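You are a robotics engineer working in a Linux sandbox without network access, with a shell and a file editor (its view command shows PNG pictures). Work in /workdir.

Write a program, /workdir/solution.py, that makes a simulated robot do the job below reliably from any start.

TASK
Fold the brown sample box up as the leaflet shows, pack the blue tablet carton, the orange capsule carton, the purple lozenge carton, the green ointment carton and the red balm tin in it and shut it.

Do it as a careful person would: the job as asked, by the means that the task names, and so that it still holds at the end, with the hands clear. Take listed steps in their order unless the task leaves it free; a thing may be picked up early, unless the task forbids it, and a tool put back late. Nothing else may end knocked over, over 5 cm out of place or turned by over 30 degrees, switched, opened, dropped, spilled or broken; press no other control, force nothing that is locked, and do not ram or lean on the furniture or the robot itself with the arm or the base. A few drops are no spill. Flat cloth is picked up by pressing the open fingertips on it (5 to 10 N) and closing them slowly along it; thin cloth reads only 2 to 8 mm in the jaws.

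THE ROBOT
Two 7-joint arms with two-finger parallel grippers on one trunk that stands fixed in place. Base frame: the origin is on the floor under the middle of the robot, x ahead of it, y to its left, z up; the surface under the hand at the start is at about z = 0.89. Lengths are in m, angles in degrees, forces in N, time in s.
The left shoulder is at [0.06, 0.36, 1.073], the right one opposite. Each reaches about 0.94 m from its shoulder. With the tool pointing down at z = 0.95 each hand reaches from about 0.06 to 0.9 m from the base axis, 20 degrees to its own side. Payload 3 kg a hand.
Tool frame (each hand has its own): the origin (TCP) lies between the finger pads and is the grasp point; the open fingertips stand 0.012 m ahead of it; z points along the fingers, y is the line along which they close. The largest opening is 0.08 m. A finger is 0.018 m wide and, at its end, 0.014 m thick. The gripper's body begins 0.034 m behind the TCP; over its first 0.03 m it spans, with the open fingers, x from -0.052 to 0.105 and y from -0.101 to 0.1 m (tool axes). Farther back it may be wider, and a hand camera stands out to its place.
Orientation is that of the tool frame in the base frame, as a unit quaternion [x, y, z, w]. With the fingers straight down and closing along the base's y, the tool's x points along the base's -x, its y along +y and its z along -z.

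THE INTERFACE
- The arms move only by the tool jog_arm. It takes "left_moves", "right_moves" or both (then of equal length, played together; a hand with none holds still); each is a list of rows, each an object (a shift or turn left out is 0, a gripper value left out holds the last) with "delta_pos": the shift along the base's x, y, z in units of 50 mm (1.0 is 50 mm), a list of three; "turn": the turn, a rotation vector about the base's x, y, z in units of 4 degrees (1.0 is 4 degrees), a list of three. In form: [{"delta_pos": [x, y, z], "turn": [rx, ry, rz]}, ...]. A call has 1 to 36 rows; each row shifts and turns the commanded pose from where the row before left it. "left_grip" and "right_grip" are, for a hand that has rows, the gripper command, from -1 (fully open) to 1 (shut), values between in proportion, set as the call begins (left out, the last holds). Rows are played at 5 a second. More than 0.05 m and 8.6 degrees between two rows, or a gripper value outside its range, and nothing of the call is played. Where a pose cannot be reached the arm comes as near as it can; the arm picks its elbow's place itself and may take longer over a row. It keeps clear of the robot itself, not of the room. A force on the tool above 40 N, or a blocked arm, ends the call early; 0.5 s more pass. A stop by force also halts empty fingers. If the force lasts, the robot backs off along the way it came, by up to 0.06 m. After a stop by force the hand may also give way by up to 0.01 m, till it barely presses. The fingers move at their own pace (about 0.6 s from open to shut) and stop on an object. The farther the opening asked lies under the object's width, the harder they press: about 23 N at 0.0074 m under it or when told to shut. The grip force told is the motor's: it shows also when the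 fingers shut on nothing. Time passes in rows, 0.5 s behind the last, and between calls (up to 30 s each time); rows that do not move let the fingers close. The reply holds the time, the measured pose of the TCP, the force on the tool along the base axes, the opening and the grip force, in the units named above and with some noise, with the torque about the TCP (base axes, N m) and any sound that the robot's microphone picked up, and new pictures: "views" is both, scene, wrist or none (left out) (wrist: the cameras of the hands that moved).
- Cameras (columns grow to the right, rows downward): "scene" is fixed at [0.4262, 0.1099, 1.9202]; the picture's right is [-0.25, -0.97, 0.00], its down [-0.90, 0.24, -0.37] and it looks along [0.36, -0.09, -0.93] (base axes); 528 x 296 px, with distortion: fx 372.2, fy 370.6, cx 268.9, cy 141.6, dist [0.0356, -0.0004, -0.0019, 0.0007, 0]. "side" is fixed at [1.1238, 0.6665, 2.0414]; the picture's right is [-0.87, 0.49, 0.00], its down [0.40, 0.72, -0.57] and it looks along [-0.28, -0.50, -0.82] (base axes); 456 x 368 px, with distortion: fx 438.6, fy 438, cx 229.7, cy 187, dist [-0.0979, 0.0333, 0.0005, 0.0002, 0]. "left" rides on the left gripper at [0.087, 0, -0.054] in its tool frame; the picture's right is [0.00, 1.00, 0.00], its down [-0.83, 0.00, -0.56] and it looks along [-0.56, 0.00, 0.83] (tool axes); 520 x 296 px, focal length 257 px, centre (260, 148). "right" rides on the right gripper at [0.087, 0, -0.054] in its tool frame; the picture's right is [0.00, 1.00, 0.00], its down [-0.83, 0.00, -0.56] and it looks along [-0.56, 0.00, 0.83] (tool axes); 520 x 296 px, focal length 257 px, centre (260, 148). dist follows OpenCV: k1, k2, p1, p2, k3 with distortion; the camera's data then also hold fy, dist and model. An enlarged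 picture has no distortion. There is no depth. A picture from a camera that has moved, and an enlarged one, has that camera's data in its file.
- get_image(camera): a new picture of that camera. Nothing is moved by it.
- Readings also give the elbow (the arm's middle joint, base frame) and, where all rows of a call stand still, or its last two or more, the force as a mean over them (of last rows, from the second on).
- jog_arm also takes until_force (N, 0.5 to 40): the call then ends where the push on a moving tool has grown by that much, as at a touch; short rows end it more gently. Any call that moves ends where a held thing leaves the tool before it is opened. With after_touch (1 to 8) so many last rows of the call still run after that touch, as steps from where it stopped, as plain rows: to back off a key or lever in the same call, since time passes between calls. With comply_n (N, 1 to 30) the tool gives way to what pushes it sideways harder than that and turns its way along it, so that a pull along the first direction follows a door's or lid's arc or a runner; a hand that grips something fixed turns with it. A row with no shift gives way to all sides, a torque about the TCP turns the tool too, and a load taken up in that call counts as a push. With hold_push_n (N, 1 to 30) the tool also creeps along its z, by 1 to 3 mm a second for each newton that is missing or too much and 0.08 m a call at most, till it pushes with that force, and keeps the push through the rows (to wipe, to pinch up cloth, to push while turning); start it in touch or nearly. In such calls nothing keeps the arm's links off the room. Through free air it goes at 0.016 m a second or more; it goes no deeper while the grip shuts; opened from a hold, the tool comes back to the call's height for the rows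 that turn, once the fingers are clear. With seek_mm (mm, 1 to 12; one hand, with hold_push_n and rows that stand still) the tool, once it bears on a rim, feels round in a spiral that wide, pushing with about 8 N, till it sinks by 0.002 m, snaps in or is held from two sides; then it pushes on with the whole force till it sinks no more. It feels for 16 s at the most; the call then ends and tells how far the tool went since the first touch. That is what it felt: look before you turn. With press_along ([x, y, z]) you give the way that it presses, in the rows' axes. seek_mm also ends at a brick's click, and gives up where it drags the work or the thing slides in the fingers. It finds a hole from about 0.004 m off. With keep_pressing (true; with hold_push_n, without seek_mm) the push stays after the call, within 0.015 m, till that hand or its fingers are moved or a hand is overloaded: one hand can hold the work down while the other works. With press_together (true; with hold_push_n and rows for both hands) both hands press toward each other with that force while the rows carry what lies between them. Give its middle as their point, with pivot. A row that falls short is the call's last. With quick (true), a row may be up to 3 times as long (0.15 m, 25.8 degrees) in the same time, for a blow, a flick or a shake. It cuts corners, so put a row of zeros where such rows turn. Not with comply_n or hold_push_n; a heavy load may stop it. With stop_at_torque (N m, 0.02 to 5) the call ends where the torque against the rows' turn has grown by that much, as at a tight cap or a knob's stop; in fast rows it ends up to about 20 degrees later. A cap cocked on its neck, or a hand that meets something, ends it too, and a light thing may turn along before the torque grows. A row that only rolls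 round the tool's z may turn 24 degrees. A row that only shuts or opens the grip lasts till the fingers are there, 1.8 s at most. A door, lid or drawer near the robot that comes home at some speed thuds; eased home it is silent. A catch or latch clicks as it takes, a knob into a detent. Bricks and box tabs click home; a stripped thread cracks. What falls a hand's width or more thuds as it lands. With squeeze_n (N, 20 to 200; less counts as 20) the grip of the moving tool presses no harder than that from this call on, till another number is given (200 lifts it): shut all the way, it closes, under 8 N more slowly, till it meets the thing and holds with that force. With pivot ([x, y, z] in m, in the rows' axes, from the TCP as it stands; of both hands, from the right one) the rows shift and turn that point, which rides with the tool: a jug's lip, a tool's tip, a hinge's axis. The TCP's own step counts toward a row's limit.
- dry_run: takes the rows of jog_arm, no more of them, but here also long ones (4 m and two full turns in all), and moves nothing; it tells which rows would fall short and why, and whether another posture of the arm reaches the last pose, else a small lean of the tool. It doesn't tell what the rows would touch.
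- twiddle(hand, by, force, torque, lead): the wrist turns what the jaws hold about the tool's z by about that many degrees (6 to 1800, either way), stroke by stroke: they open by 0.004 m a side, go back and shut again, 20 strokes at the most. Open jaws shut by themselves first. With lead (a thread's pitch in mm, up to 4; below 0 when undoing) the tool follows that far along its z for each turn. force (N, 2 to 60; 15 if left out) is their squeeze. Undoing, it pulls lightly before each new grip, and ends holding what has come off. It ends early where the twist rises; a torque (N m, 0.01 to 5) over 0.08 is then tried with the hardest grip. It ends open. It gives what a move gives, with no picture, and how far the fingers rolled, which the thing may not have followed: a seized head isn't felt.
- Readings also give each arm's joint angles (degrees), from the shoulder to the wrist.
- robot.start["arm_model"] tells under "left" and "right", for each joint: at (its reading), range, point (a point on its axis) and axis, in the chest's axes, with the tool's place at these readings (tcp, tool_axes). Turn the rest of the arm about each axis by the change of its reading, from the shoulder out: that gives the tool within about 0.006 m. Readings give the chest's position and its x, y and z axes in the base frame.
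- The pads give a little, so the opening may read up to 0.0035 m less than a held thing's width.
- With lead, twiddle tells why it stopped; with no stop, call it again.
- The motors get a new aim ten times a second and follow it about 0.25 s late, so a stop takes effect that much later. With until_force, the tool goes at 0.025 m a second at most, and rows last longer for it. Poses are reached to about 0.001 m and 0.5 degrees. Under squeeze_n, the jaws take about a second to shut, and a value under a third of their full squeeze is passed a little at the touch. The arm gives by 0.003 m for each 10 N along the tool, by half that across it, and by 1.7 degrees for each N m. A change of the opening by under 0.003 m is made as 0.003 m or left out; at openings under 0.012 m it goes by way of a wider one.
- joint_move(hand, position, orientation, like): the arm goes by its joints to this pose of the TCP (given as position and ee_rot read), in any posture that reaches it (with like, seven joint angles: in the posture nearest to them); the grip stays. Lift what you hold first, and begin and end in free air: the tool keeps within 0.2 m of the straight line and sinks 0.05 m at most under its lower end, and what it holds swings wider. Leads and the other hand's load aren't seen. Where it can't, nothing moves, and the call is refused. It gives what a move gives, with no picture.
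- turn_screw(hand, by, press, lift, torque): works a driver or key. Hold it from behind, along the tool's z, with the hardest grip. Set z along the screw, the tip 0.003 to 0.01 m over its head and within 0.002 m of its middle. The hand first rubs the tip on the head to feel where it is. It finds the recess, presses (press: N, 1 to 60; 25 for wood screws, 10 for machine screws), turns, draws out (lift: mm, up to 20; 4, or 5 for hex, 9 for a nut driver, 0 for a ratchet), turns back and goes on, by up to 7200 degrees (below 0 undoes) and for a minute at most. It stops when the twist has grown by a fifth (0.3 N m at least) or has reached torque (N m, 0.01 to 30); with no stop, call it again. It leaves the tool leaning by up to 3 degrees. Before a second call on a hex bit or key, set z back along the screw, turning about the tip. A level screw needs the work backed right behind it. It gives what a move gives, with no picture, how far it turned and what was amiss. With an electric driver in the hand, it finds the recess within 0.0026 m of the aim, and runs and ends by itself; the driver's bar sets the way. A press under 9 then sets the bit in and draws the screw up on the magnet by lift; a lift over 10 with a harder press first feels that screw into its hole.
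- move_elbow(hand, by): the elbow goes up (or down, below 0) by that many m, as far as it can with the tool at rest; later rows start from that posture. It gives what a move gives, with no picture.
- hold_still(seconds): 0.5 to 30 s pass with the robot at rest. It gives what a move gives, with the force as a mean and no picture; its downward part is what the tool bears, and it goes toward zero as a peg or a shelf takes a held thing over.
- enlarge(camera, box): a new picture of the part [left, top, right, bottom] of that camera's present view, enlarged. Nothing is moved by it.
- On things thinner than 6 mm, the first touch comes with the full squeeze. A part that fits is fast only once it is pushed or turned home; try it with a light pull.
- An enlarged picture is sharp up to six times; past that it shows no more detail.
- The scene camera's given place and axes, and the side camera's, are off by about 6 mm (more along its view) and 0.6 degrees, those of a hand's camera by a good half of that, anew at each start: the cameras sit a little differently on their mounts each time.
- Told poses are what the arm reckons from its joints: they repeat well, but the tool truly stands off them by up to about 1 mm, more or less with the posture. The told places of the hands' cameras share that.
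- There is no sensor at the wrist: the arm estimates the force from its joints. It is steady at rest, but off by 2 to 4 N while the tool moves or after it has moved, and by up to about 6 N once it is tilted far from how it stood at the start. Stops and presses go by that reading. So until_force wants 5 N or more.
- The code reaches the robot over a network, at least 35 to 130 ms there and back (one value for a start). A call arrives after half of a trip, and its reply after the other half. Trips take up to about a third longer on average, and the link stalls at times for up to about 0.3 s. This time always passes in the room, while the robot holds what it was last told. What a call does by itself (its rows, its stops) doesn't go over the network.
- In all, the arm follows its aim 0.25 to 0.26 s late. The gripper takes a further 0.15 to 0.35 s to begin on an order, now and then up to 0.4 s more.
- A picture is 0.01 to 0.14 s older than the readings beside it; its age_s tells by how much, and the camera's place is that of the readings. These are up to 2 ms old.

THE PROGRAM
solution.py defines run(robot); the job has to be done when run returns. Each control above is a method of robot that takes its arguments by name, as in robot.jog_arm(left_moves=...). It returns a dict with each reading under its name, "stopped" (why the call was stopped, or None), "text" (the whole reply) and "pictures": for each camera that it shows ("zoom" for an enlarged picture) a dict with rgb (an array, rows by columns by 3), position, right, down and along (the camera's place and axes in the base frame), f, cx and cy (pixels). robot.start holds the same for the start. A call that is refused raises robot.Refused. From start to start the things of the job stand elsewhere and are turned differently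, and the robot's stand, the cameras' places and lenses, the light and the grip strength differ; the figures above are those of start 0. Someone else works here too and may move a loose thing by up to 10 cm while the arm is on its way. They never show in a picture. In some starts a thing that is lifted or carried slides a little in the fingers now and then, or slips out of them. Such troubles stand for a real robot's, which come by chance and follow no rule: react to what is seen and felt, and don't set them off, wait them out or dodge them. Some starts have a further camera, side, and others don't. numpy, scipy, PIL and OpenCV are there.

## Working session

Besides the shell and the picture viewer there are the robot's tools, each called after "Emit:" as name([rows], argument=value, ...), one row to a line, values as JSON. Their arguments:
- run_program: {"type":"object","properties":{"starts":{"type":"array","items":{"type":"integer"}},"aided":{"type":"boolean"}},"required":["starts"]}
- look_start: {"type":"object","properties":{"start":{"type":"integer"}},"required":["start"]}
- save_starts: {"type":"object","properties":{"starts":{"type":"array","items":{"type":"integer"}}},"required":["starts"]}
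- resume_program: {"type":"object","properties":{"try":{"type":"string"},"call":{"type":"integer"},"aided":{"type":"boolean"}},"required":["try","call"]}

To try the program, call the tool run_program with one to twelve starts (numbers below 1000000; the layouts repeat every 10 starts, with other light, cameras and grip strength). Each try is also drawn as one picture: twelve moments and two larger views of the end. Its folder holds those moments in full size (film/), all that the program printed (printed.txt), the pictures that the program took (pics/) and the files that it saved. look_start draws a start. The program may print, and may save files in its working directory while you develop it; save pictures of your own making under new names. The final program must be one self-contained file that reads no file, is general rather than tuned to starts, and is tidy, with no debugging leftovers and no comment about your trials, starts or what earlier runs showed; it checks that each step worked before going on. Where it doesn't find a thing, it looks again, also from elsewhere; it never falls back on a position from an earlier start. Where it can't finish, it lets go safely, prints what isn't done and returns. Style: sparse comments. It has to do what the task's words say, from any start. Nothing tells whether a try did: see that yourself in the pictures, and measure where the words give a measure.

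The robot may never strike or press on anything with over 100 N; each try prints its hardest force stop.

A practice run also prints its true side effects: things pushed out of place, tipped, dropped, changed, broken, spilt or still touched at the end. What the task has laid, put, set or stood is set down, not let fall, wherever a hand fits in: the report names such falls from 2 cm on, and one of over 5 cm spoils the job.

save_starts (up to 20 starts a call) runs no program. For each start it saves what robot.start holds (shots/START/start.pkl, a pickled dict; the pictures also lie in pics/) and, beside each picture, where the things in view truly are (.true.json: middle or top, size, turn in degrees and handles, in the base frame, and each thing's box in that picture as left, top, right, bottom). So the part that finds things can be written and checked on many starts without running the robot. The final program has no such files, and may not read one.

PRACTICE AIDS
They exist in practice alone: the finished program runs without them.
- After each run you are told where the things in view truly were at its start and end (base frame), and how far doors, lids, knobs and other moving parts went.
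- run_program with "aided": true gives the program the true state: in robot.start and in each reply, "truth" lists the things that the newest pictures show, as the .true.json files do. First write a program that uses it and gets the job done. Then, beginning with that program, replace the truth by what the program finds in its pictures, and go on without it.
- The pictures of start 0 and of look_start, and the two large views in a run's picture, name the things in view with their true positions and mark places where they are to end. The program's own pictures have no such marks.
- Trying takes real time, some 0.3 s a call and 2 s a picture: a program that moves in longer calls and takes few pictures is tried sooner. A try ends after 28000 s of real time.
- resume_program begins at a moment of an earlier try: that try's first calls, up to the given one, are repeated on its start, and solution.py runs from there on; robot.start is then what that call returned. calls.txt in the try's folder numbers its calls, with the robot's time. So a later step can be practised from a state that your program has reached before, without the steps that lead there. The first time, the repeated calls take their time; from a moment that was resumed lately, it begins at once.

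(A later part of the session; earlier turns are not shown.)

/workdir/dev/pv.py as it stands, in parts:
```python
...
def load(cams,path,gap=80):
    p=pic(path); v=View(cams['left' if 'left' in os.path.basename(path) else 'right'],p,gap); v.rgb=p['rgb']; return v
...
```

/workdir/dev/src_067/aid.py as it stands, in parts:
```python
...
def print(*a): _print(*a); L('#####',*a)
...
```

```bash
cd /workdir && cat src/10_rig.py
```

```text
"""Fold the sample box, pack the five samples and shut it.

Box frame (mm): origin on the table under the middle of the base, v toward the
lid, u along the lid's hinge (away from the robot), w up.
"""
import copy
import itertools
import re
from contextlib import suppress

import cv2
import numpy as np
from scipy import ndimage, optimize
from scipy.spatial.transform import Rotation

TABLE = 0.89
HANDS = ('left', 'right')
SIDE = {'left': 1, 'right': -1}
U, V, W = np.eye(3)
REACH = 0.712
POSTURE = [0, 5, -5, 114, 59, 80, 61]


class Trouble(Exception):
    pass


class Slipped(Trouble):
    pass


class OutOfReach(Trouble):
    pass


def sin(a):
    return np.sin(np.radians(a))


def cos(a):
    return np.cos(np.radians(a))


def unit(v):
    v = np.asarray(v, float)
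    return v / np.linalg.norm(v)


def turn(axis, angle):
    return Rotation.from_rotvec(unit(axis) * np.radians(angle)).as_matrix()


def aim(z, x):
    """Tool axes with the fingers along z and the camera toward x."""
    z = unit(z)
    x = unit(x - z * (z @ x))
    return np.column_stack([x, np.cross(z, x), z])


def other(hand):
    return 'left' if hand == 'right' else 'right'


def outward(hand, p):
    """The level direction from the hand's shoulder to p."""
    return unit([p[0] - 0.06, p[1] - 0.36 * SIDE[hand], 0])


class Place:
    """A frame that lies on the table."""

    def __init__(self, x, y, yaw):
        self.origin = np.array([x, y, TABLE])
        self.yaw = yaw
        self.axes = turn(W, yaw)

    def point(self, p):
        return self.origin + np.asarray(p, float) @ self.axes.T / 1000

    def local(self, p):
        return (np.asarray(p) - self.origin) @ self.axes * 1000

    def near(self, place, distance, angle):
        return np.linalg.norm(place.origin - self.origin) * 1000 < distance and abs(place.yaw - self.yaw) < angle

    def tip(self, p, R):
        """The tool pose that puts the middle of the fingertips at p."""
        return self.point(p - 12 * R[:, 2]), self.axes @ R


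class Rig:
    """The two arms, moved along lists of poses."""

    def __init__(self, robot):
        self.robot = robot
        self.state = robot.start
        self.clicks = 0
        self.goal = {h: self.pose(h) for h in HANDS}

    def pose(self, hand):
        return (np.array(self.state[hand + '_position']),
                Rotation.from_quat(self.state[hand + '_ee_rot']).as_matrix())

    def force(self, hand):
        return np.array(self.state[hand + '_contact_force'])

    def opening(self, hand):
        return self.state[hand + '_opening'] * 1000

    def stretch(self, hand, pose):
        """How far the wrist is from the shoulder at that pose."""
        p, R = pose
        start = self.robot.start
        arm = (p - 0.207 * R[:, 2] - start['chest position'] - start['arm_model'][hand]['point'][0]) @ R
        return np.hypot(np.hypot(*arm[:2]) - 0.088, arm[2])

    def within_reach(self, hand, pose):
        p, R = pose
        return p - outward(hand, p) * 1.1 * max(self.stretch(hand, pose) - REACH, 0), R

    def steps(self, hand, path, step, swing):
        p, R = self.goal[hand]
        poses = []
        for q, Q in path:
            spin = Rotation.from_matrix(Q @ R.T).as_rotvec()
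            n = int(np.ceil(max(np.linalg.norm(q - p) * 1000 / step, np.degrees(np.linalg.norm(spin)) / swing, 1e-6)))
            poses += [(p + (q - p) * f, Rotation.from_rotvec(spin * f).as_matrix() @ R)
                      for f in np.arange(1, n + 1) / n]
            p, R = q, Q
        return poses

    def rows(self, hand, poses):
        return [{'delta_pos': ((q - p) / 0.05).tolist(),
                 'turn': (Rotation.from_matrix(Q @ R.T).as_rotvec(degrees=True) / 4).tolist()}
                for (p, R), (q, Q) in zip([self.goal[hand]] + poses, poses)]

    def go(self, paths, grips=None, step=40, swing=8, holding=False, **options):
        """Play the paths together. Openings and steps are in mm. Tells whether a touch ended it."""
        for h, gap in (grips or {}).items():
            options[h + '_grip'] = float(np.clip(1 - gap / 40, -1, 1))
        todo = {h: self.steps(h, path, step, swing) for h, path in paths.items()}
        while any(todo.values()):
            count = min(36, max(map(len, todo.values())))
            part = {h: (poses + paths[h][-1:] * count)[:count] for h, poses in todo.items()}
            self.state = self.robot.jog_arm(**{h + '_moves': self.rows(h, p) for h, p in part.items()}, **options)
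            self.clicks += ' '.join(re.findall(r'heard:.*', self.state['text'])).count('click')
            stopped = self.state['stopped']
            if not stopped and 'out of reach' not in self.state['text']:
                self.goal.update({h: p[-1] for h, p in part.items()})
                todo = {h: poses[count:] for h, poses in todo.items()}
                continue
            self.sync(*HANDS)
            if not stopped:
                raise OutOfReach('the arm does not reach that far')
            if 'as was asked' in stopped:
                return True
            if 'left the tool' not in stopped:
                raise Trouble(stopped)
            if holding:
                raise Slipped(stopped)
            row = re.search(r'row (\d+)', stopped)
            done = int(row.group(1)) - 1 if row else count - 1
            todo = {h: self.steps(h, poses[done:] or paths[h][-1:], step, swing) for h, poses in todo.items()}
        return False

    def move(self, hand, path, gap=None, **options):
        return self.go({hand: path}, None if gap is None else {hand: gap}, **options)

    def grip(self, hand, gap, force=200):
        self.move(hand, [self.goal[hand]], gap, squeeze_n=force)
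        return self.opening(hand)

    def wait(self, seconds):
        self.state = self.robot.hold_still(seconds=seconds)

    def sync(self, *hands):
        self.goal.update({h: self.pose(h) for h in hands})

    def shifted(self, hand, by):
        p, R = self.goal[hand]
        return p + np.asarray(by) / 1000, R

    def route(self, hand, pose, clear):
        """Up to the height `clear`, across, and down; the wrist turns the way that its joint allows."""
        def split(R):
            axis = np.cross(-W, R[:, 2])
            lean = axis / max(np.linalg.norm(axis), 1e-9) * np.arccos(np.clip(-R[2, 2], -1, 1))
            x = Rotation.from_rotvec(-lean).apply(R[:, 0])
            return lean, (np.degrees(np.arctan2(-SIDE[hand] * x[1], x[0])) - 65) % 360 + 65

        (p, R), (q, Q) = self.goal[hand], pose
        (lean0, twist0), (lean1, twist1) = split(R), split(Q)
        a = np.array([*p[:2], max(p[2], TABLE + clear / 1000)])
        b = np.array([*q[:2], max(q[2], TABLE + clear / 1000)])
        n = int(max(np.linalg.norm(b - a) / 0.038,
                    (abs(twist1 - twist0) + np.degrees(np.linalg.norm(lean1 - lean0))) / 7.8)) + 1
        path = [(a, R)]
        for f in np.linspace(0, 1, n + 1)[1:]:
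            twist = twist0 + (twist1 - twist0) * f
            upright = aim(-W, np.array([cos(twist), -SIDE[hand] * sin(twist), 0]))
            path.append((a + (b - a) * f, Rotation.from_rotvec(lean0 + (lean1 - lean0) * f).as_matrix() @ upright))
        return [self.within_reach(hand, pose) for pose in path + [pose]]

    def travel(self, poses, grips=None, clear=100):
        """Through free air, at one height or at one for each hand."""
        self.go({h: self.route(h, pose, clear[h] if isinstance(clear, dict) else clear) for h, pose in poses.items()}, grips)
        self.sync(*poses)

    def park(self, poses, clear):
        """Travel with open hands, and undo the drift that the wrist's turns leave in the arms' posture."""
        astray = []
        try:
            self.travel(poses, dict.fromkeys(poses, 80), clear)
        except OutOfReach:
            for hand, pose in poses.items():
                try:
                    self.travel({hand: pose}, None, clear)
                except OutOfReach:
                    astray.append(hand)
        for hand, (p, R) in poses.items():
            if hand in astray or max(abs(np.subtract(self.state[hand + '_joint angles'], POSTURE)[:5:2])) > 25:
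                with suppress(self.robot.Refused):
                    self.state = self.robot.joint_move(hand=hand, position=p.tolist(), like=POSTURE,
                                                       orientation=Rotation.from_matrix(R).as_quat().tolist())
                self.sync(hand)
```

```bash
cd /workdir && cat src/50_fold.py
```

```text
# ------------------------------------------------------------------ folding

WORK = Place(0.62, 0.04, 0)
LID_WORK = Place(0.625, -0.08, 0)


def lid_axes(angle):
    """The lid's hinge, its direction and its outward normal when it has been pushed up by that angle."""
    back = min(angle * 0.92, 90)
    hinge = HALF_V * V + 1.5 * W + WALL * (cos(back) * V + sin(back) * W)
    return hinge, cos(angle) * V + sin(angle) * W, sin(angle) * V - cos(angle) * W


class Folding(Looking):
    def pressing(self, hand, pose, depth):
        """The pose pushed into the table; the arm gives outward under load, which is offset here."""
        p, R = pose
        return p - (W * depth + outward(hand, p) * 0.15 * max(depth, 0)) / 1000, R

    def press(self, hand, pose_at, force):
        """Press with about that force. Gives the depth that it took."""
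        rig = self.rig
        rig.move(hand, [pose_at(-6)], step=20)
        free = rig.force(hand)[2]
        rig.move(hand, [pose_at(9)], step=5)
        depth = np.clip(9 * force / max(rig.force(hand)[2] - free, 1), 9, 16)
        rig.move(hand, [pose_at(depth)], step=5)
        return depth

    def hold(self, spot, hand, pose, gap):
        """Bring the hand to its pose and pin the card down with the other one's fingertips."""
        helper, (u, v, R) = other(hand), spot

        def pinning(depth):
            return self.pressing(helper, self.box.tip(np.array([u, v, 2 + 9 * abs(R[2, 0])]), R), depth)

        waiting = np.maximum(pose[0], [-1, -1, TABLE + 0.1]), pose[1]
        self.approach({hand: waiting, helper: pinning(-40)}, {hand: gap, helper: 70})
        self.press(helper, pinning, 21)
        self.rig.move(hand, [pose])

    def let_go(self, hand):
        self.rig.move(hand, [self.rig.shifted(hand, 12 * W)], step=8)
        self.rig.move(hand, [self.rig.shifted(hand, 25 * W - 60 * self.rig.goal[hand][1][:, 2])])

    def pinch(self, hand, thickness):
        if abs(self.rig.grip(hand, 0) - thickness) > 0.4 * thickness + 0.6:
            raise Trouble('the wall is not between the fingers')

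    def release(self, hand):
        self.rig.grip(hand, 30)
        self.rig.move(hand, [self.rig.shifted(hand, 60 * W)], step=20)

    def slide(self, place):
        """Slide the box there by a wall that stands."""
        if self.box.angles['front'] > 70:
            held, thickness = (np.array([0, -70.5, 25]), aim(-W, -U)), 9.3
        else:
            held, thickness = (np.array([-HALF_U, -10, 25]), aim(-W, -V)), 2.7
        self.approach({'right': self.box.tip(held[0] + 45 * W, held[1])}, {'right': 38}, self.clearance())
        self.rig.move('right', [self.box.tip(*held)], step=20)
        self.pinch('right', thickness)
        self.rig.move('right', [place.tip(*held)], step=11, swing=2)
        self.box = self.box.at(place)
        self.release('right')

    def bring(self, place):
        self.repeat(lambda: self.slide(place), lambda: self.box.near(place, 25, 8))

    def fold_panel(self, name, hand, at, camera, over, spot):
        """Lift a flat panel by its edge, fold it over to the angle `over` and let the crease set."""
        rig, box = self.rig, self.box
        _, out, distance, _ = box.PANELS[name]
        length = WALL if 'side' in name else 40
        hinge = out * distance + at * abs(np.cross(out, W))
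        heel_at = length + 4 - 80

        def rolled(roll):
            return aim(sin(roll) * out - cos(roll) * W, camera)

        def across(roll):
            return cos(roll) * out + sin(roll) * W

        def heel(roll, gap, depth):
            mid = hinge + out * heel_at + W * (3 + max(0, 12 * sin(roll))) + across(roll) * gap / 2
            return self.pressing(hand, box.tip(mid, rolled(roll + 0.5 * (depth > 5))), depth)

        def toe(s, w, roll=-3):
            return box.tip(hinge + out * s + W * w - across(roll) * 40, rolled(roll))

        def face(angle, r):
            return np.array([r * cos(angle) + 1.5 * sin(angle), 1.5 + r * sin(angle) - 1.5 * cos(angle)])

        def span(angle):
            roll = 0
            for _ in range(12):
                d = face(angle, length) - [heel_at, 3 + max(0, 12 * sin(roll))]
                roll = np.degrees(np.arctan2(d[1], d[0])) - 0.25
            return roll, np.linalg.norm(d)

        passes = (7, 4.2, 37), (15, 10, 82)
        if box.angles[name] > 18:
            self.hold(spot, hand, toe(length + 7, length + 12), 80)
            passes = passes[1:]
        else:
            # One finger presses inside the crease, the other grips the cut edge, and the hand rolls.
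            self.hold(spot, hand, heel(-1.8, 80, -30), 80)
            press = self.press(hand, lambda depth: heel(-1.8, 80, depth), 20)
            rig.move(hand, [heel(-1.8, 74, press)], 62, squeeze_n=20)
            gap = rig.grip(hand, 62, 20) + 1
            error = (box.local(rig.pose(hand)[0]) - hinge) @ out + gap / 2 - length
            if gap < 64.5 or abs(error) > 6:
                raise Trouble(f'the edge of the {name} is not where it was seen')
            felt = hinge + out * error
            hinge, heel_at = hinge + out * (heel_at + 37 + gap / 2 - length), length - gap
            roll, gap = span(25)
            rig.move(hand, [heel(*span(a), press) for a in range(5, 26, 5)], gap - 7)
            rig.move(hand, [heel(roll, gap, 4), heel(roll, gap, -4)], step=6)
            rig.move(hand, [heel(roll, 76, -4)] * 2, 80)
            hinge = felt
            rig.sync(hand)
        # The edge now stands clear of the table, and the pad carries it on round.
        for start, below, stop in passes:
            rig.move(hand, [toe(length + 7, 14), toe(length + 6, face(start, length)[1] - below)], step=12)
            rig.move(hand, [toe(*face(a, length) - [3, below]) for a in np.arange(start, stop + 1, 5)], step=5)
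        rig.move(hand, [toe(*face(a, length - 12)) for a in np.linspace(90, over, 10)], step=5)
        rig.wait(10)
        rig.move(hand, [toe(*face(a, length - 12)) for a in np.linspace(over, 80, 6)]
                 + [toe(length / 2, length - 10), toe(length / 2, length + 25)], step=15)
        box.angles[name] = 0.61 * over - 6
        self.let_go(other(hand))

    def crease(self, name, least, *how):
        self.repeat(lambda: self.fold_panel(name, *how), lambda: self.box.angles[name] > least, name)

    def fold_sides(self):
        self.crease('near side', 70, 'right', 12, -V, 148, (25, 108, leaning('left', 25, -1)))
        self.bring(WORK)
        self.crease('far side', 70, 'left', -12, V, 148, (-25, -108, leaning('right', 25, -1)))

    def turn_ears(self, hand, ears):
        rig, box, end = self.rig, self.box, SIDE[hand]

        def swung(ear, angle, w=22):
            side = -1 if 'near' in ear else 1
            along = cos(angle) * end * V - sin(angle) * side * U
            return box.tip(np.array([side * HALF_U, end * 70.5, w]) + 41 * along, aim(-W, along))

        ears = [ear for ear in ears if box.angles[ear] < 75]
        self.hold((0, -end * 163 + 11, leaning(other(hand), 45)), hand, swung(ears[0], 0, 80), 44)
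        for ear in ears:
            start = np.clip(box.angles[ear], 0, 50)
            rig.travel({hand: swung(ear, start)}, {hand: 44 if start < 5 else 60}, clear=80)
            self.pinch(hand, 2.7)
            box.angles[ear] = max(start, 25)
            rig.move(hand, [swung(ear, a) for a in np.linspace(start, 144, 20)[1:]])
            rig.wait(10)
            if rig.opening(hand) < 1.2:
                raise Trouble(f'the {ear} slipped out')
            rig.move(hand, [swung(ear, a) for a in np.linspace(144, 85, 9)[1:]])
            rig.grip(hand, 20)
            box.angles[ear] = 85
            rig.move(hand, [rig.shifted(hand, 55 * W)], step=20)
        self.let_go(other(hand))

    def fold_ears(self):
        for hand, end in (('left', 'back'), ('right', 'front')):
            ears = f'near {end} ear', f'far {end} ear'
            self.bring(WORK)
            self.repeat(lambda: self.turn_ears(hand, ears), lambda: min(self.box.angles[ear] for ear in ears) > 75, *ears)

    def roll_front_wall(self):
        """Tip the box to get a finger under the front wall, roll that over the ears and pinch it home."""
        self.bring(WORK)
        rig, box = self.rig, self.box
        held = aim(-sin(20) * V - cos(20) * W, V)

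        def holding(pitch, depth=0):
            R = turn(U, -pitch)
            p = R @ np.array([-HALF_U, 20 - HALF_V, 27]) + HALF_V * V
            return self.pressing('left', box.tip(p, R @ held), depth)

        def low(v):
            return box.tip(np.array([-77, v, 9]), leaning('right', 50))

        def outside(u, wall, top, inner, r):
            p, angle = np.array([u, -HALF_V, 1.5]), 0
            for bend, length in ((wall, WALL), (top, 7), (inner, r)):
                angle += bend
                p = p + length * (sin(angle) * W - cos(angle) * V)
            return p, -sin(angle) * V - cos(angle) * W

        def pushing(angle, off=0):
            past = max(angle - 90, 0)
            p, back = outside(-77, angle - past, 0.75 * past, 0.25 * past, 33)
            R = leaning('right', 50)
            return box.tip(p + back * (1.5 + off + 9 * abs(back @ R[:, 0])), R)

        def astride(inner_pad):
            return box.tip(np.asarray(inner_pad) - 23 * V, aim(-W, -U))

        def nudging(wall, top, inner, off=0):
            p, back = outside(48, wall, top, inner, 38)
            return astride(p + back * (1.5 + off) - 14 * V)

        def propping(wall, tilt, gap, off=0):
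            """The outer fingertip behind the wall, the inner one raised over its rolled edge."""
            p, back = outside(48, wall, 0, 0, -16)
            R = aim(sin(tilt) * V - cos(tilt) * W, -U)
            return box.tip(p + 3 * back - off * V + gap / 2 * (cos(tilt) * V + sin(tilt) * W), R)

        self.approach({'left': holding(0, -42), 'right': low(-200)}, {'left': 36, 'right': 0}, clear=80)
        rig.move('left', [holding(0)], step=20)
        self.pinch('left', 2.7)
        if box.angles['front'] < 25:
            rig.move('left', [holding(a) for a in (3, 6, 9)])
            rig.move('right', [low(-164)], step=10)
            rig.go({'left': [holding(a) for a in (6, 3, 0)], 'right': [pushing(a) for a in (13, 17, 22)]})
        rig.move('left', [holding(0, 8)], step=4)
        if box.angles['inner'] < 25:
            rig.move('right', [pushing(a) for a in range(25, 201, 5)])
            box.angles.update(front=50, top=54, inner=5)
            rig.wait(6)
            rig.move('right', [pushing(a) for a in np.linspace(200, 80, 9)[1:]] + [pushing(80, 35)])
            rig.travel({'right': nudging(45, 45, 8, 12)}, {'right': 46}, clear=120)
            rig.move('right', [nudging(a, 50, 8) for a in range(45, 91, 5)], step=6)
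            rig.move('right', [nudging(90, 65, 10), astride([48, -41, 52])], step=4)
        else:
            rig.travel({'right': propping(45, 35, 64, 16)}, {'right': 64}, clear=120)
            rig.move('right', [propping(a, 35, 64) for a in range(45, 91, 5)], step=6)
            rig.move('right', [propping(90, 35, 41)] * 2 + [propping(90, a, 41) for a in range(30, -1, -5)], 41)
        box.angles.update(front=51, top=56, inner=52)
        self.lock_tabs()
        box.angles.update(front=90, top=90, inner=90)
        rig.move('left', [holding(0)], step=4)
        rig.go({h: [rig.goal[h]] for h in HANDS}, dict.fromkeys(HANDS, 30), squeeze_n=200)
        rig.go({h: [rig.shifted(h, 70 * W)] for h in HANDS}, step=20)

    def lock_tabs(self):
        """Swing the inner wall down between the fingers, then push it into the slots with a light grip."""
        rig = self.rig

        def astride(gap, w):
            return self.box.tip(np.array([48, gap / 2 - 77 + 1.5 * (gap < 12), w]), aim(-W, -U))

        rig.move('right', [astride(41, 32)], 41, step=4, squeeze_n=200)
        rig.clicks = 0
        for gap, w in ((40, 24), (36, 16), (33, 10.5), (29, 7), (23, 7)):
            rig.move('right', [astride(gap, w)] * 2, gap)
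        for push in (14, 16, 18):
            rig.move('right', [astride(16, 7)] * 2, 16, squeeze_n=200)
            rig.move('right', [astride(10, 7)] * 2, 0)
            rig.grip('right', 0, 20)
            rig.move('right', [astride(10, 7 - push)] * 2, step=2)
            rig.move('right', [astride(10, 6)], step=5)
            if rig.clicks >= 2:
                return
        raise Trouble('the tabs did not click into their slots')

    def seat_front_wall(self):
        def above(depth):
            return self.pressing('right', self.box.tip(np.array([0, -64, 50]), aim(-W, -V)), depth)

        self.box.angles.update(front=90, top=90, inner=90)
        self.approach({'right': above(-20)}, {'right': 70}, clear=80)
        self.rig.move('right', [above(-4), above(15)], step=4)
        self.rig.wait(1)
        self.rig.move('right', [above(-5), above(-40)], step=10)
        self.slide(LID_WORK)

    def fold_front_wall(self):
        def stands():
            return self.box.angles['front'] > 70

        self.repeat(lambda: self.seat_front_wall() if stands() else self.roll_front_wall(),
                    lambda: stands() and self.box.near(LID_WORK, 25, 8), 'front')

    def wall_grip(self, pitch=0, depth=0):
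        """The right hand astride the front wall, with the box tipped toward it."""
        R = turn(U, pitch)
        return self.pressing('right', self.box.tip(R @ np.array([-45, 5, 25]) - 75.5 * V, R @ aim(-W, -U)), depth)

    def hold_wall(self, pose, gap):
        """Bring the left hand to its pose and take the front wall with the right one."""
        self.approach({'right': self.wall_grip(0, -45), 'left': pose}, {'right': 36, 'left': gap}, self.clearance())
        self.rig.move('right', [self.wall_grip()], step=20)
        self.pinch('right', 9.3)

    def push_lid_up(self, place, seconds, fully):
        """Get a finger behind the lid and push it up; if `fully`, on till the back wall meets the sides."""
        rig, box = self.rig, self.box
        length, first = 138 if box.angles['flap'] > 25 else 177, max(box.lid() - 5, 16)

        def low(out):
            return box.tip(np.array([-45, 121 + length + out, 10]), leaning('left', 50))

        def behind(angle, down=0):
            """At the lid's edge, or that share of the way down to its hinge."""
            hinge, along, out = lid_axes(angle)
            R = leaning('left', 50 + 12 * down)
            inset = np.interp(angle, (13, 45), (6, 23))
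            if angle < 40:
                return box.tip(hinge - 45 * U + length * along + 1.5 * out - 9 * R[:, 0] + inset * R[:, 2], R)
            return box.tip(hinge - 45 * U + (length - inset) * (1 - down) * along + out * (1.5 + 9 * abs(out @ R[:, 0])), R)

        if first > 16:
            p, R = behind(first)
            self.hold_wall((p + 0.05 * box.axes[:, 1], R), 0)
        else:
            # Tipping the box lifts the lid's edge off the table.
            self.hold_wall(low(46), 0)
            rig.move('right', [self.wall_grip(a) for a in (2, 4, 6)])
            rig.move('left', [low(-5)], step=10)
            rig.go({'right': [self.wall_grip(a) for a in (4, 2, 0)], 'left': [behind(a) for a in (9, 11, 13)]})
        sliding = [behind(100, down) for down in np.linspace(0, 1, 15)] * fully
        rig.move('right', [self.wall_grip(0, 6)], step=3)
        rig.move('left', [behind(a) for a in np.arange(100, first, -3)[::-1]] + sliding, step=12)
        rig.wait(seconds)
        rig.move('left', sliding[::-2] + [behind(a) for a in range(96, 39, -4)])
        box.angles.update(back=49 if fully else 40, lid=max(box.angles['lid'], 9))
        rig.move('left', [rig.shifted('left', 70 * V)])
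        rig.travel({'left': (np.array([0.55, 0.4, 1.12]), leaning('left', 30))}, clear=130)
        rig.move('right', [self.wall_grip()], step=3)
        self.box = box.at(place)
        rig.move('right', [self.wall_grip()], step=10, swing=2)
        self.release('right')

    def press_lid_back(self):
        rig, box = self.rig, self.box

        def against(angle, off=0):
            hinge, along, out = lid_axes(angle)
            return box.tip(hinge + (45 + angle) * along - (1.5 + off + 9 * sin(angle)) * out, leaning('left', 0))

        self.hold_wall(against(box.lid(), 25), 70)
        rig.move('right', [self.wall_grip(0, 6)], step=3)
        rig.move('left', [against(a) for a in np.linspace(box.lid(), 4, 12)], step=10)
        rig.move('left', [against(0, -2)], step=2)
        rig.wait(12)
        box.angles.update(back=3, lid=1)
        rig.move('left', [against(0, 70)], step=10)
        rig.move('right', [self.wall_grip()], step=3)
        self.release('right')

    def fold_back_wall(self):
        self.repeat(lambda: self.push_lid_up(LID_WORK, 1, True), lambda: self.box.lid() > 30, 'back', 'lid')

    def fold_lid(self):
        """The flap and the wings need the table behind them, so the lid is laid back for them."""
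        self.repeat(self.press_lid_back, lambda: self.box.lid() < 14, 'back', 'lid')
        self.bring(LID_WORK)
        self.crease('flap', 40, 'left', 45, U, 100, (-60, 195, aim(U - W, U)))
        for name, u in (('near wing', 25), ('far wing', -25)):
            self.bring(LID_WORK)
            self.crease(name, 84, 'left', 223, V, 157, (u, 140, leaning('right', 25, -1)))
        self.bring(LID_WORK)
        self.repeat(lambda: self.push_lid_up(WORK, 7, False), lambda: self.box.lid() > 42, 'back', 'lid')

    def tuck_lid_in(self):
        """The left hand cups the lid and backs the box while the right one tucks the flap in."""
        rig, box, R = self.rig, self.box, leaning('right', 62)

        def ahead(v, w):
            """The right fingertips in front of the box, with their upper edge at v, w."""
            return box.tip(np.array([0, v, w]) - 9 * R[:, 0], R)

        def pinning(depth):
            return self.pressing('right', ahead(-70.5 + 18 * cos(62), 50 + 18 * sin(62)), depth)

        def cupping(angle, back=0):
            """One finger on the lid; late in the swing the other one holds the back wall upright."""
            tilt = np.interp(angle, (132, 155, 165, 180), (55, 33, 27, 17))
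            forward = sin(tilt) * W - cos(tilt) * V
            hinge, along, out = lid_axes(angle)
            # Sliding down the lid any later would drag the back wall away, and the wings would meet the ears.
            p = hinge + np.interp(angle, (75, 93), (115, 68)) * along
            p = p + out * (1.5 + 7 * abs(out @ forward)) - 43 * forward
            heel = (p - 36 * forward) @ V - HALF_V - 1.5
            p = p - along * np.interp(angle, (124, 132), (0, heel)) / min(along @ V, -0.5)
            return box.tip(p + back * V, aim(-sin(tilt) * V - cos(tilt) * W, -U))

        def tucking(lid, flap, give):
            hinge, along, _ = lid_axes(lid)
            _, down, out = lid_axes(lid + flap)
            p = hinge + (138 - give) * along + 1.5 * out
            p = p + 40 * down + 11 * R[:, 0] if lid + flap < 242 else p + 29 * down
            return ahead(*p[1:])

        self.approach({'right': ahead(-110, 90), 'left': cupping(52, back=45)}, {'right': 50, 'left': 72}, clear=130)
        rig.move('right', [pinning(-20)], step=20)
        self.press('right', pinning, 15)
        rig.move('left', [cupping(a) for a in range(51, 151, 3)], step=12)
        box.angles.update(back=50, lid=30)
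        rig.wait(5)
        if rig.force('right')[2] < 8:
            raise Trouble('the box slid away under the lid')
        rig.move('right', [pinning(-6)], step=4)
        rig.move('right', [ahead(-110, 78), tucking(156, 53, -20)], step=12)
        rig.move('left', [cupping(a) for a in range(152, 159, 2)])
        for flap, give in ((53, 0), (55, 4), (65, 5), (75, 5), (85, 5), (95, 5), (105, 5), (110, 5)):
            rig.move('right', [tucking(156.5, flap, give)], step=3)
        rig.go({'left': [cupping(a) for a in (160, 162, 164)],
                'right': [tucking(157.5, 110, 5), tucking(158.5, 109, 5), tucking(159.5, 108, 5)]})
        for a in (167, 170, 173):
            rig.move('left', [cupping(a)], step=2)
        for _ in range(3):
            rig.move('right', [rig.shifted('right', -5 * V)], step=2)
        rig.move('right', [ahead(-130, 80)], step=8)
        rig.move('left', [cupping(a) for a in (177, 180)], step=3)
        rig.wait(10)
        box.angles.update(back=88, lid=92, flap=88)
        rig.grip('left', 80)
        self.let_go('left')

    def close_lid(self):
        """A lid that lies low would be met at its edge and buckle, so it is pushed up first."""
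        self.box.angles['flap'] = 52
        if self.box.lid() < 70:
            self.push_lid_up(WORK, 7, True)
            self.look('back', 'lid')
        if self.box.lid() < 49:
            raise Trouble('the lid does not stay up')
        self.bring(WORK)
        self.tuck_lid_in()

    def shut_lid(self):
        self.repeat(self.close_lid, lambda: self.box.lid() > 174, 'back', 'lid', 'flap')
```

```bash
cd /workdir && cat dev/kin.py | head -80; python3 - <<'E'
import pickle,glob
s=pickle.load(open(sorted(glob.glob('shots/*/start.pkl'))[0],'rb'))
print(s['arm_model']['left'])
E
ls runs/072_start266/pics | head -50
```

```text
import numpy as np,pickle
from scipy.spatial.transform import Rotation as Rot
M=pickle.load(open('/workdir/shots/0/start.pkl','rb'))['arm_model']; CH=np.array([0,0,1.073])
def fk(h,q):
    m=M[h];R=np.eye(3);t=np.zeros(3);P=[];A=[]
    for i in range(7):
        p=R@m['point'][i]+t;a=R@m['axis'][i];a/=np.linalg.norm(a);P.append(p+CH);A.append(a)
        Q=Rot.from_rotvec(a*np.radians(q[i]-m['at'][i])).as_matrix();R=Q@R;t=Q@(t-p)+p
    return R@m['tcp']+t+CH,R@np.array(m['tool_axes']).T,np.array(P),np.array(A)
def ik(h,p,R,q=None,it=80):
    q=np.array(M[h]['at'] if q is None else q,float);rg=np.array(M[h]['range'])
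    for _ in range(it):
        x,X,P,A=fk(h,q);e=np.r_[p-x,0.2*Rot.from_matrix(R@X.T).as_rotvec()]
        if np.linalg.norm(e)<2e-4:break
        J=np.vstack([np.cross(A,x-P).T,0.2*A.T]);dq=J.T@np.linalg.solve(J@J.T+1e-4*np.eye(6),e)
        dq*=min(1,0.2/np.abs(dq).max());q=np.clip(q+np.degrees(dq),rg[:,0],rg[:,1])
    return q,np.linalg.norm(e)
def frame(z,x):
    z=np.array(z,float);z/=np.linalg.norm(z);x=np.array(x,float);x-=z*(x@z);x/=np.linalg.norm(x);return np.column_stack([x,np.cross(z,x),z])
def chk(h,p,R,q0=None):
    q=np.array(M[h]['at'] if q0 is None else q0,float);x,X,_,_=fk(h,q);w=Rot.from_matrix(R@X.T).as_rotvec()
    for f in np.linspace(0,1,9)[1:]: q,e=ik(h,x+(np.array(p)-x)*f,Rot.from_rotvec(w*f).as_matrix()@X,q)
    P=fk(h,q)[2];return q.round(0),round(e*1000,1),round(np.linalg.norm(P[4]-P[0]),3)
if __name__=='__main__':
    for h,p,x in (('right',[0.745,0.01,0.904],[0,-1,0]),('right',[0.745,-0.02,0.904],[0,-1,0]),('left',[0.745,0.05,0.904],[0,1,0]),('left',[0.745,0.22,0.904],[0,1,0])):
        print(h,p,chk(h,p,frame([0,0,-1],x)))
{'at': [8.18, -11.84, 6.28, 111.81, 1.3, 79.94, 14.09], 'range': [[-164.0, 164.0], [-99.0, 99.0], [-164.0, 164.0], [6.0, 174.0], [-164.0, 164.0], [-33.0, 179.0], [-209.0, 119.0]], 'point': [[0.06, 0.36, 0.0], [0.06, 0.36, 0.0], [-0.0042, 0.3692, 0.3093], [0.074, 0.3489, 0.3261], [0.4542, 0.2514, 0.3404], [0.4542, 0.2514, 0.3404], [0.5396, 0.23, 0.2334]], 'axis': [[0.0, 0.0, -1.0], [0.1422, 0.9898, 0.0], [0.203, -0.0292, -0.9787], [0.2474, 0.9687, 0.0224], [-0.955, 0.2399, 0.1744], [0.2436, 0.9699, 0.0001], [-0.0003, -0.0001, 1.0]], 'slides': [False, False, False, False, False, False, False], 'tcp': [0.5396, 0.23, 0.1334], 'tool_axes': [[-1.0, 0.0002, -0.0003], [0.0002, 1.0, 0.0001], [0.0003, 0.0001, -1.0]]}
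000_left.json
000_left.png
000_right.json
000_right.png
000_scene.json
000_scene.png
000_side.json
000_side.png
002_left.json
002_left.png
003_right.json
003_right.png
007_left.json
007_left.png
008_right.json
008_right.png
010_right.json
010_right.png
013_left.json
013_left.png
016_left.json
016_left.png
029_left.json
029_left.png
030_right.json
030_right.png
034_left.json
034_left.png
037_left.json
037_left.png
039_left.json
039_left.png
042_left.json
042_left.png
058_left.json
058_left.png
059_right.json
059_right.png
063_left.json
063_left.png
066_left.json
066_left.png
068_left.json
068_left.png
084_left.json
084_left.png
085_right.json
085_right.png
089_left.json
089_left.png
```

```bash
cd /workdir && cat dev/pn.py; python3 dev/pn.py 2 072_start266:12,32,49,51; grep -n "def handy" -A4 src/30_samples.py
```

```text
import sys,glob,os,re
def pics(run):
    """call number -> picture file"""
    fs=sorted((f for f in glob.glob(f'/workdir/runs/{run}/pics/*.png') if not os.path.basename(f).startswith('000')),key=lambda f:int(os.path.basename(f).split('_')[0]))
    ns=[int(l.split()[0]) for l in open(f'/workdir/runs/{run}/log.txt') if ' PIC ' in l]
    return dict(zip(ns,fs))
if __name__=='__main__':
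    import cv2,numpy as np
    ims=[]
    for a in sys.argv[2:]:
        r,ns=a.split(':')
        P=pics(r)
        for n in ns.split(','):
            im=cv2.imread(P[int(n)]); cv2.putText(im,r[-2:]+':'+n,(3,14),0,.5,(0,0,255),1); ims.append(im)
    c=int(sys.argv[1]); ims+=[ims[0]*0]*(-len(ims)%c)
    cv2.imwrite('/workdir/view/s.png',np.vstack([np.hstack(ims[i:i+c]) for i in range(0,len(ims),c)]))
49:    def handy(self, x, y, yaw):
50-        """Of its two ends, the one that suits its hand's wrist."""
51-        middle = 30 if self.hand == 'left' else -90
52-        return Place(x, y, (yaw - middle + 90) % 180 + middle - 90)
53-
```

View /workdir/view/s.png

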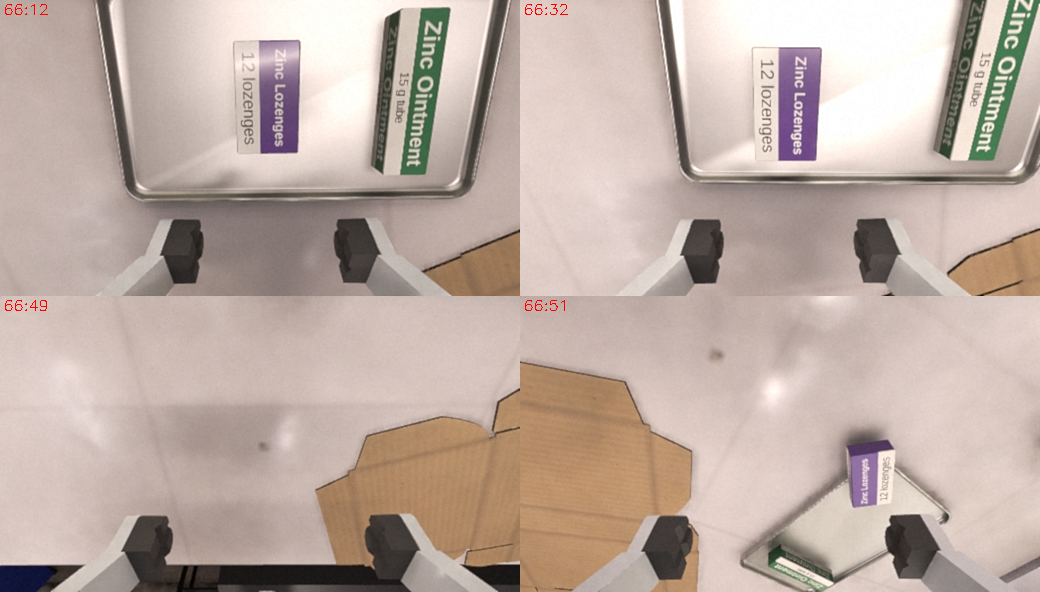

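```bash
cd /workdir && sed -n 1,400p runs/072_start291/log.txt | awk '/^5[2-9] |^6[0-3] |^7[3-9] |^8[01] |^9[1-9] |^11[0-9] |^12[0-2] |^LOOK|#####/' | cut -c1-200 | head -70; python3 - <<'E'
import pickle
s=pickle.load(open('/workdir/shots/0/start.pkl','rb'))
print(s['arm_model']['right'])
E
```

```text
LOOK [0.6687 0.0102] 13.2 true at None 
LOOK [0.6689 0.0103] 13.3 true at None 
LOOK [0.6688 0.0101] 13.3 true at None 
52 t=110 approach:816<hold:928 | L [ 25.3 108.1  45.2] F[-1  1  2] o70.0 g0 | R [-106.    10.4   89.5] F[ 0 -2  1] o80.0 g0
53 t=0 <genexpr>:810<confirm:810 PIC right 
54 t=0 <genexpr>:810<confirm:810 PIC left 
55 t=111 press:913<hold:929 | L [ 25.6 108.   12.6] F[1 2 1] o70.0 g0
56 t=112 press:915<hold:929 | L [ 24.9 107.7   6.8] F[-1  0 19] o69.9 g0
57 t=113 press:917<hold:929 | L [ 24.9 107.7   6.8] F[-1  0 21] o69.9 g0
58 t=114 hold:930<fold_panel:997 | R [-108.    12.2   32. ] F[1 0 1] o80.0 g0
59 t=115 press:913<fold_panel:998 | R [-108.3   12.6    8.1] F[ 3 -1 -2] o80.0 g0
60 t=116 press:915<fold_panel:998 | R [-109.    11.5    2. ] F[-5 -6 15] o79.8 g0
61 t=117 press:917<fold_panel:998 | R [-109.    11.5    2. ] F[-6 -7 17] o79.8 g0
62 t=118 fold_panel:999<crease:1024 | R [-106.8   11.3    2.4] F[-4 -2  2] o62.0 g0
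##### Trying again: stopped in row 1 (right hand): the force on the tool passed its limit at 40 N (the readings are from after the stop); the commanded pose is now the measured one
63 t=119 back_off:870<crease:1024 | L [ 26.2 108.3   8.1] F[2 1 0] o79.8 g0
LOOK [0.6736 0.0121] 13.8 true at None ns=-3
73 t=143 press:913<hold:929 | L [ 24.8 107.5  11.9] F[0 0 2] o69.8 g0
74 t=145 press:915<hold:929 | L [ 25.  108.1   6.6] F[-2  1 18] o69.9 g0
75 t=145 press:917<hold:929 | L [ 25.  108.    6.5] F[-3  0 24] o69.9 g0
76 t=146 hold:930<fold_panel:997 | R [-108.5   12.8   32.2] F[0 0 0] o79.8 g0
77 t=147 press:913<fold_panel:998 | R [-108.6   12.1    8.1] F[ 1  1 -1] o79.8 g0
78 t=149 press:915<fold_panel:998 | R [-108.4   12.2    2.1] F[ 0 -2 14] o79.3 g0
79 t=150 press:917<fold_panel:998 | R [-108.4   12.2    2. ] F[-1 -2 18] o79.3 g0
80 t=150 fold_panel:999<crease:1024 | R [-106.5   12.     2.3] F[-4 -4  3] o62.3 g0
##### Trying again: stopped in row 1 (right hand): the force on the tool passed its limit at 40 N (the readings are from after the stop); the commanded pose is now the measured one
81 t=152 back_off:870<crease:1024 | L [ 26.2 108.2   8.3] F[2 0 1] o79.7 g0
LOOK [0.6801 0.0142] 14.2 true at None ns=-2
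91 t=176 press:913<hold:929 | L [ 24.6 108.5  11.5] F[ 0 -1  1] o69.7 g0
92 t=178 press:915<hold:929 | L [ 24.7 108.9   6.7] F[-1  0 20] o70.0 g1
93 t=178 press:917<hold:929 | L [ 24.7 108.9   6.7] F[-2  0 23] o70.0 g1
94 t=179 hold:930<fold_panel:997 | R [-108.1   12.2   32.2] F[ 1 -2  1] o79.6 g0
95 t=180 press:913<fold_panel:998 | R [-108.1   12.2    8. ] F[ 2 -2  1] o79.6 g0
96 t=182 press:915<fold_panel:998 | R [-108.3   11.6    2. ] F[-1 -2 17] o79.8 g1
97 t=182 press:917<fold_panel:998 | R [-108.3   11.6    1.9] F[-2 -2 21] o79.8 g1
98 t=183 fold_panel:999<crease:1024 | R [-106.    11.6    2.5] F[ 0 -2 -1] o70.2 g2
##### Trying again: stopped in row 1 (right hand): the force on the tool passed its limit at 40 N (the readings are from after the stop); the commanded pose is now the measured one
99 t=185 back_off:870<crease:1024 | L [ 25.5 108.5   8.3] F[ 0 -1  1] o79.6 g0
LOOK [0.6868 0.017 ] 14.8 true at None ns=-1
110 t=210 press:915<hold:929 | L [ 24.9 108.8   6.7] F[-2  2 20] o69.6 g0
111 t=211 press:917<hold:929 | L [ 24.9 108.8   6.7] F[-2  2 22] o69.6 g0
112 t=212 hold:930<fold_panel:997 | R [-108.5   12.3   31.4] F[ 2 -2  1] o79.7 g0
113 t=213 press:913<fold_panel:998 | R [-108.6   12.2    7.5] F[ 0 -1  1] o79.7 g0
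114 t=214 press:915<fold_panel:998 | R [-108.8   12.3    2. ] F[-2  0 13] o79.2 g0
115 t=215 press:917<fold_panel:998 | R [-108.8   12.3    1.9] F[-3 -2 24] o79.2 g0
116 t=217 fold_panel:999<crease:1024 | R [-107.8   12.3    2. ] F[-11  -5  26] o69.4 g15
117 t=217 fold_panel:1000<crease:1024 | R [-107.8   12.3    2. ] F[-11  -5  26] o69.4 g16
118 t=219 fold_panel:1007<crease:1024 | R [-106.5   12.4   10.3] F[-14  -3  25] o68.0 g12
119 t=221 fold_panel:1008<crease:1024 | R [-103.9   12.2   16.8] F[0 0 0] o61.5 g0
120 t=222 fold_panel:1009<crease:1024 | R [-107.7   12.3   17.5] F[0 0 0] o80.0 g0
121 t=224 fold_panel:1014<crease:1024 | R [-109.3   11.5    3.9] F[-1 -1  0] o80.0 g0
122 t=226 fold_panel:1015<crease:1024 | R [-94.5  12.4  25.6] F[-9 -1 -1] o80.0 g0
LOOK [0.6875 0.0176] 15.4 true at None ns=84
LOOK [0.6199 0.0408] 0.3 true at None ns=83
LOOK [0.6173 0.0405] 1.0 true at None ns=83 fs=82
LOOK [0.6163 0.0402] 1.1 true at None ns=82 nbe=85 fs=82 fbe=85
LOOK [0.616  0.0405] 1.1 true at None ns=83 nfe=85 nbe=86 fs=83 ffe=86 fbe=87
LOOK [0.6161 0.0402] 1.0 true at None front=86 top=90 inner=90 ns=88 nfe=86 nbe=86 fs=89 ffe=86 fbe=88
LOOK [ 0.6241 -0.0798] 0.2 true at None front=87 top=90 inner=90 ns=89 nfe=86 nbe=88 fs=89 ffe=86 fbe=88
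LOOK [ 0.6239 -0.08  ] 0.4 true at None front=88 top=90 inner=90 back=41 lid=11 ns=89 nfe=85 nbe=89 fs=90 ffe=85 fbe=88
LOOK [ 0.6232 -0.0799] 0.6 true at None front=87 top=90 inner=90 back=3 lid=5 ns=89 nfe=86 nbe=90 fs=90 ffe=86 fbe=89
{'at': [4.1, 0.92, 2.4, 102.4, -0.03, 76.66, 6.53], 'range': [[-164.0, 164.0], [-99.0, 99.0], [-164.0, 164.0], [6.0, 174.0], [-164.0, 164.0], [-33.0, 179.0], [-209.0, 119.0]], 'point': [[0.06, -0.36, 0.0], [0.06, -0.36, 0.0], [0.065, -0.3596, 0.316], [0.147, -0.3503, 0.3146], [0.5372, -0.3059, 0.3065], [0.5372, -0.3059, 0.3065], [0.6246, -0.2959, 0.1995]], 'axis': [[0.0, 0.0, 1.0], [-0.0715, 0.9974, 0.0], [0.016, 0.0011, 0.9999], [-0.1131, 0.9936, 0.0007], [0.9668, 0.1102, -0.2304], [-0.1132, 0.9936, 0.0002], [0.0004, 0.0002, -1.0]], 'slides': [False, False, False, False, False, False, False], 'tcp': [0.6247, -0.2959, 0.0995], 'tool_axes': [[-1.0, 0.0004, -0.0004], [0.0004, 1.0, 0.0002], [0.0004, 0.0002, -1.0]]}
```

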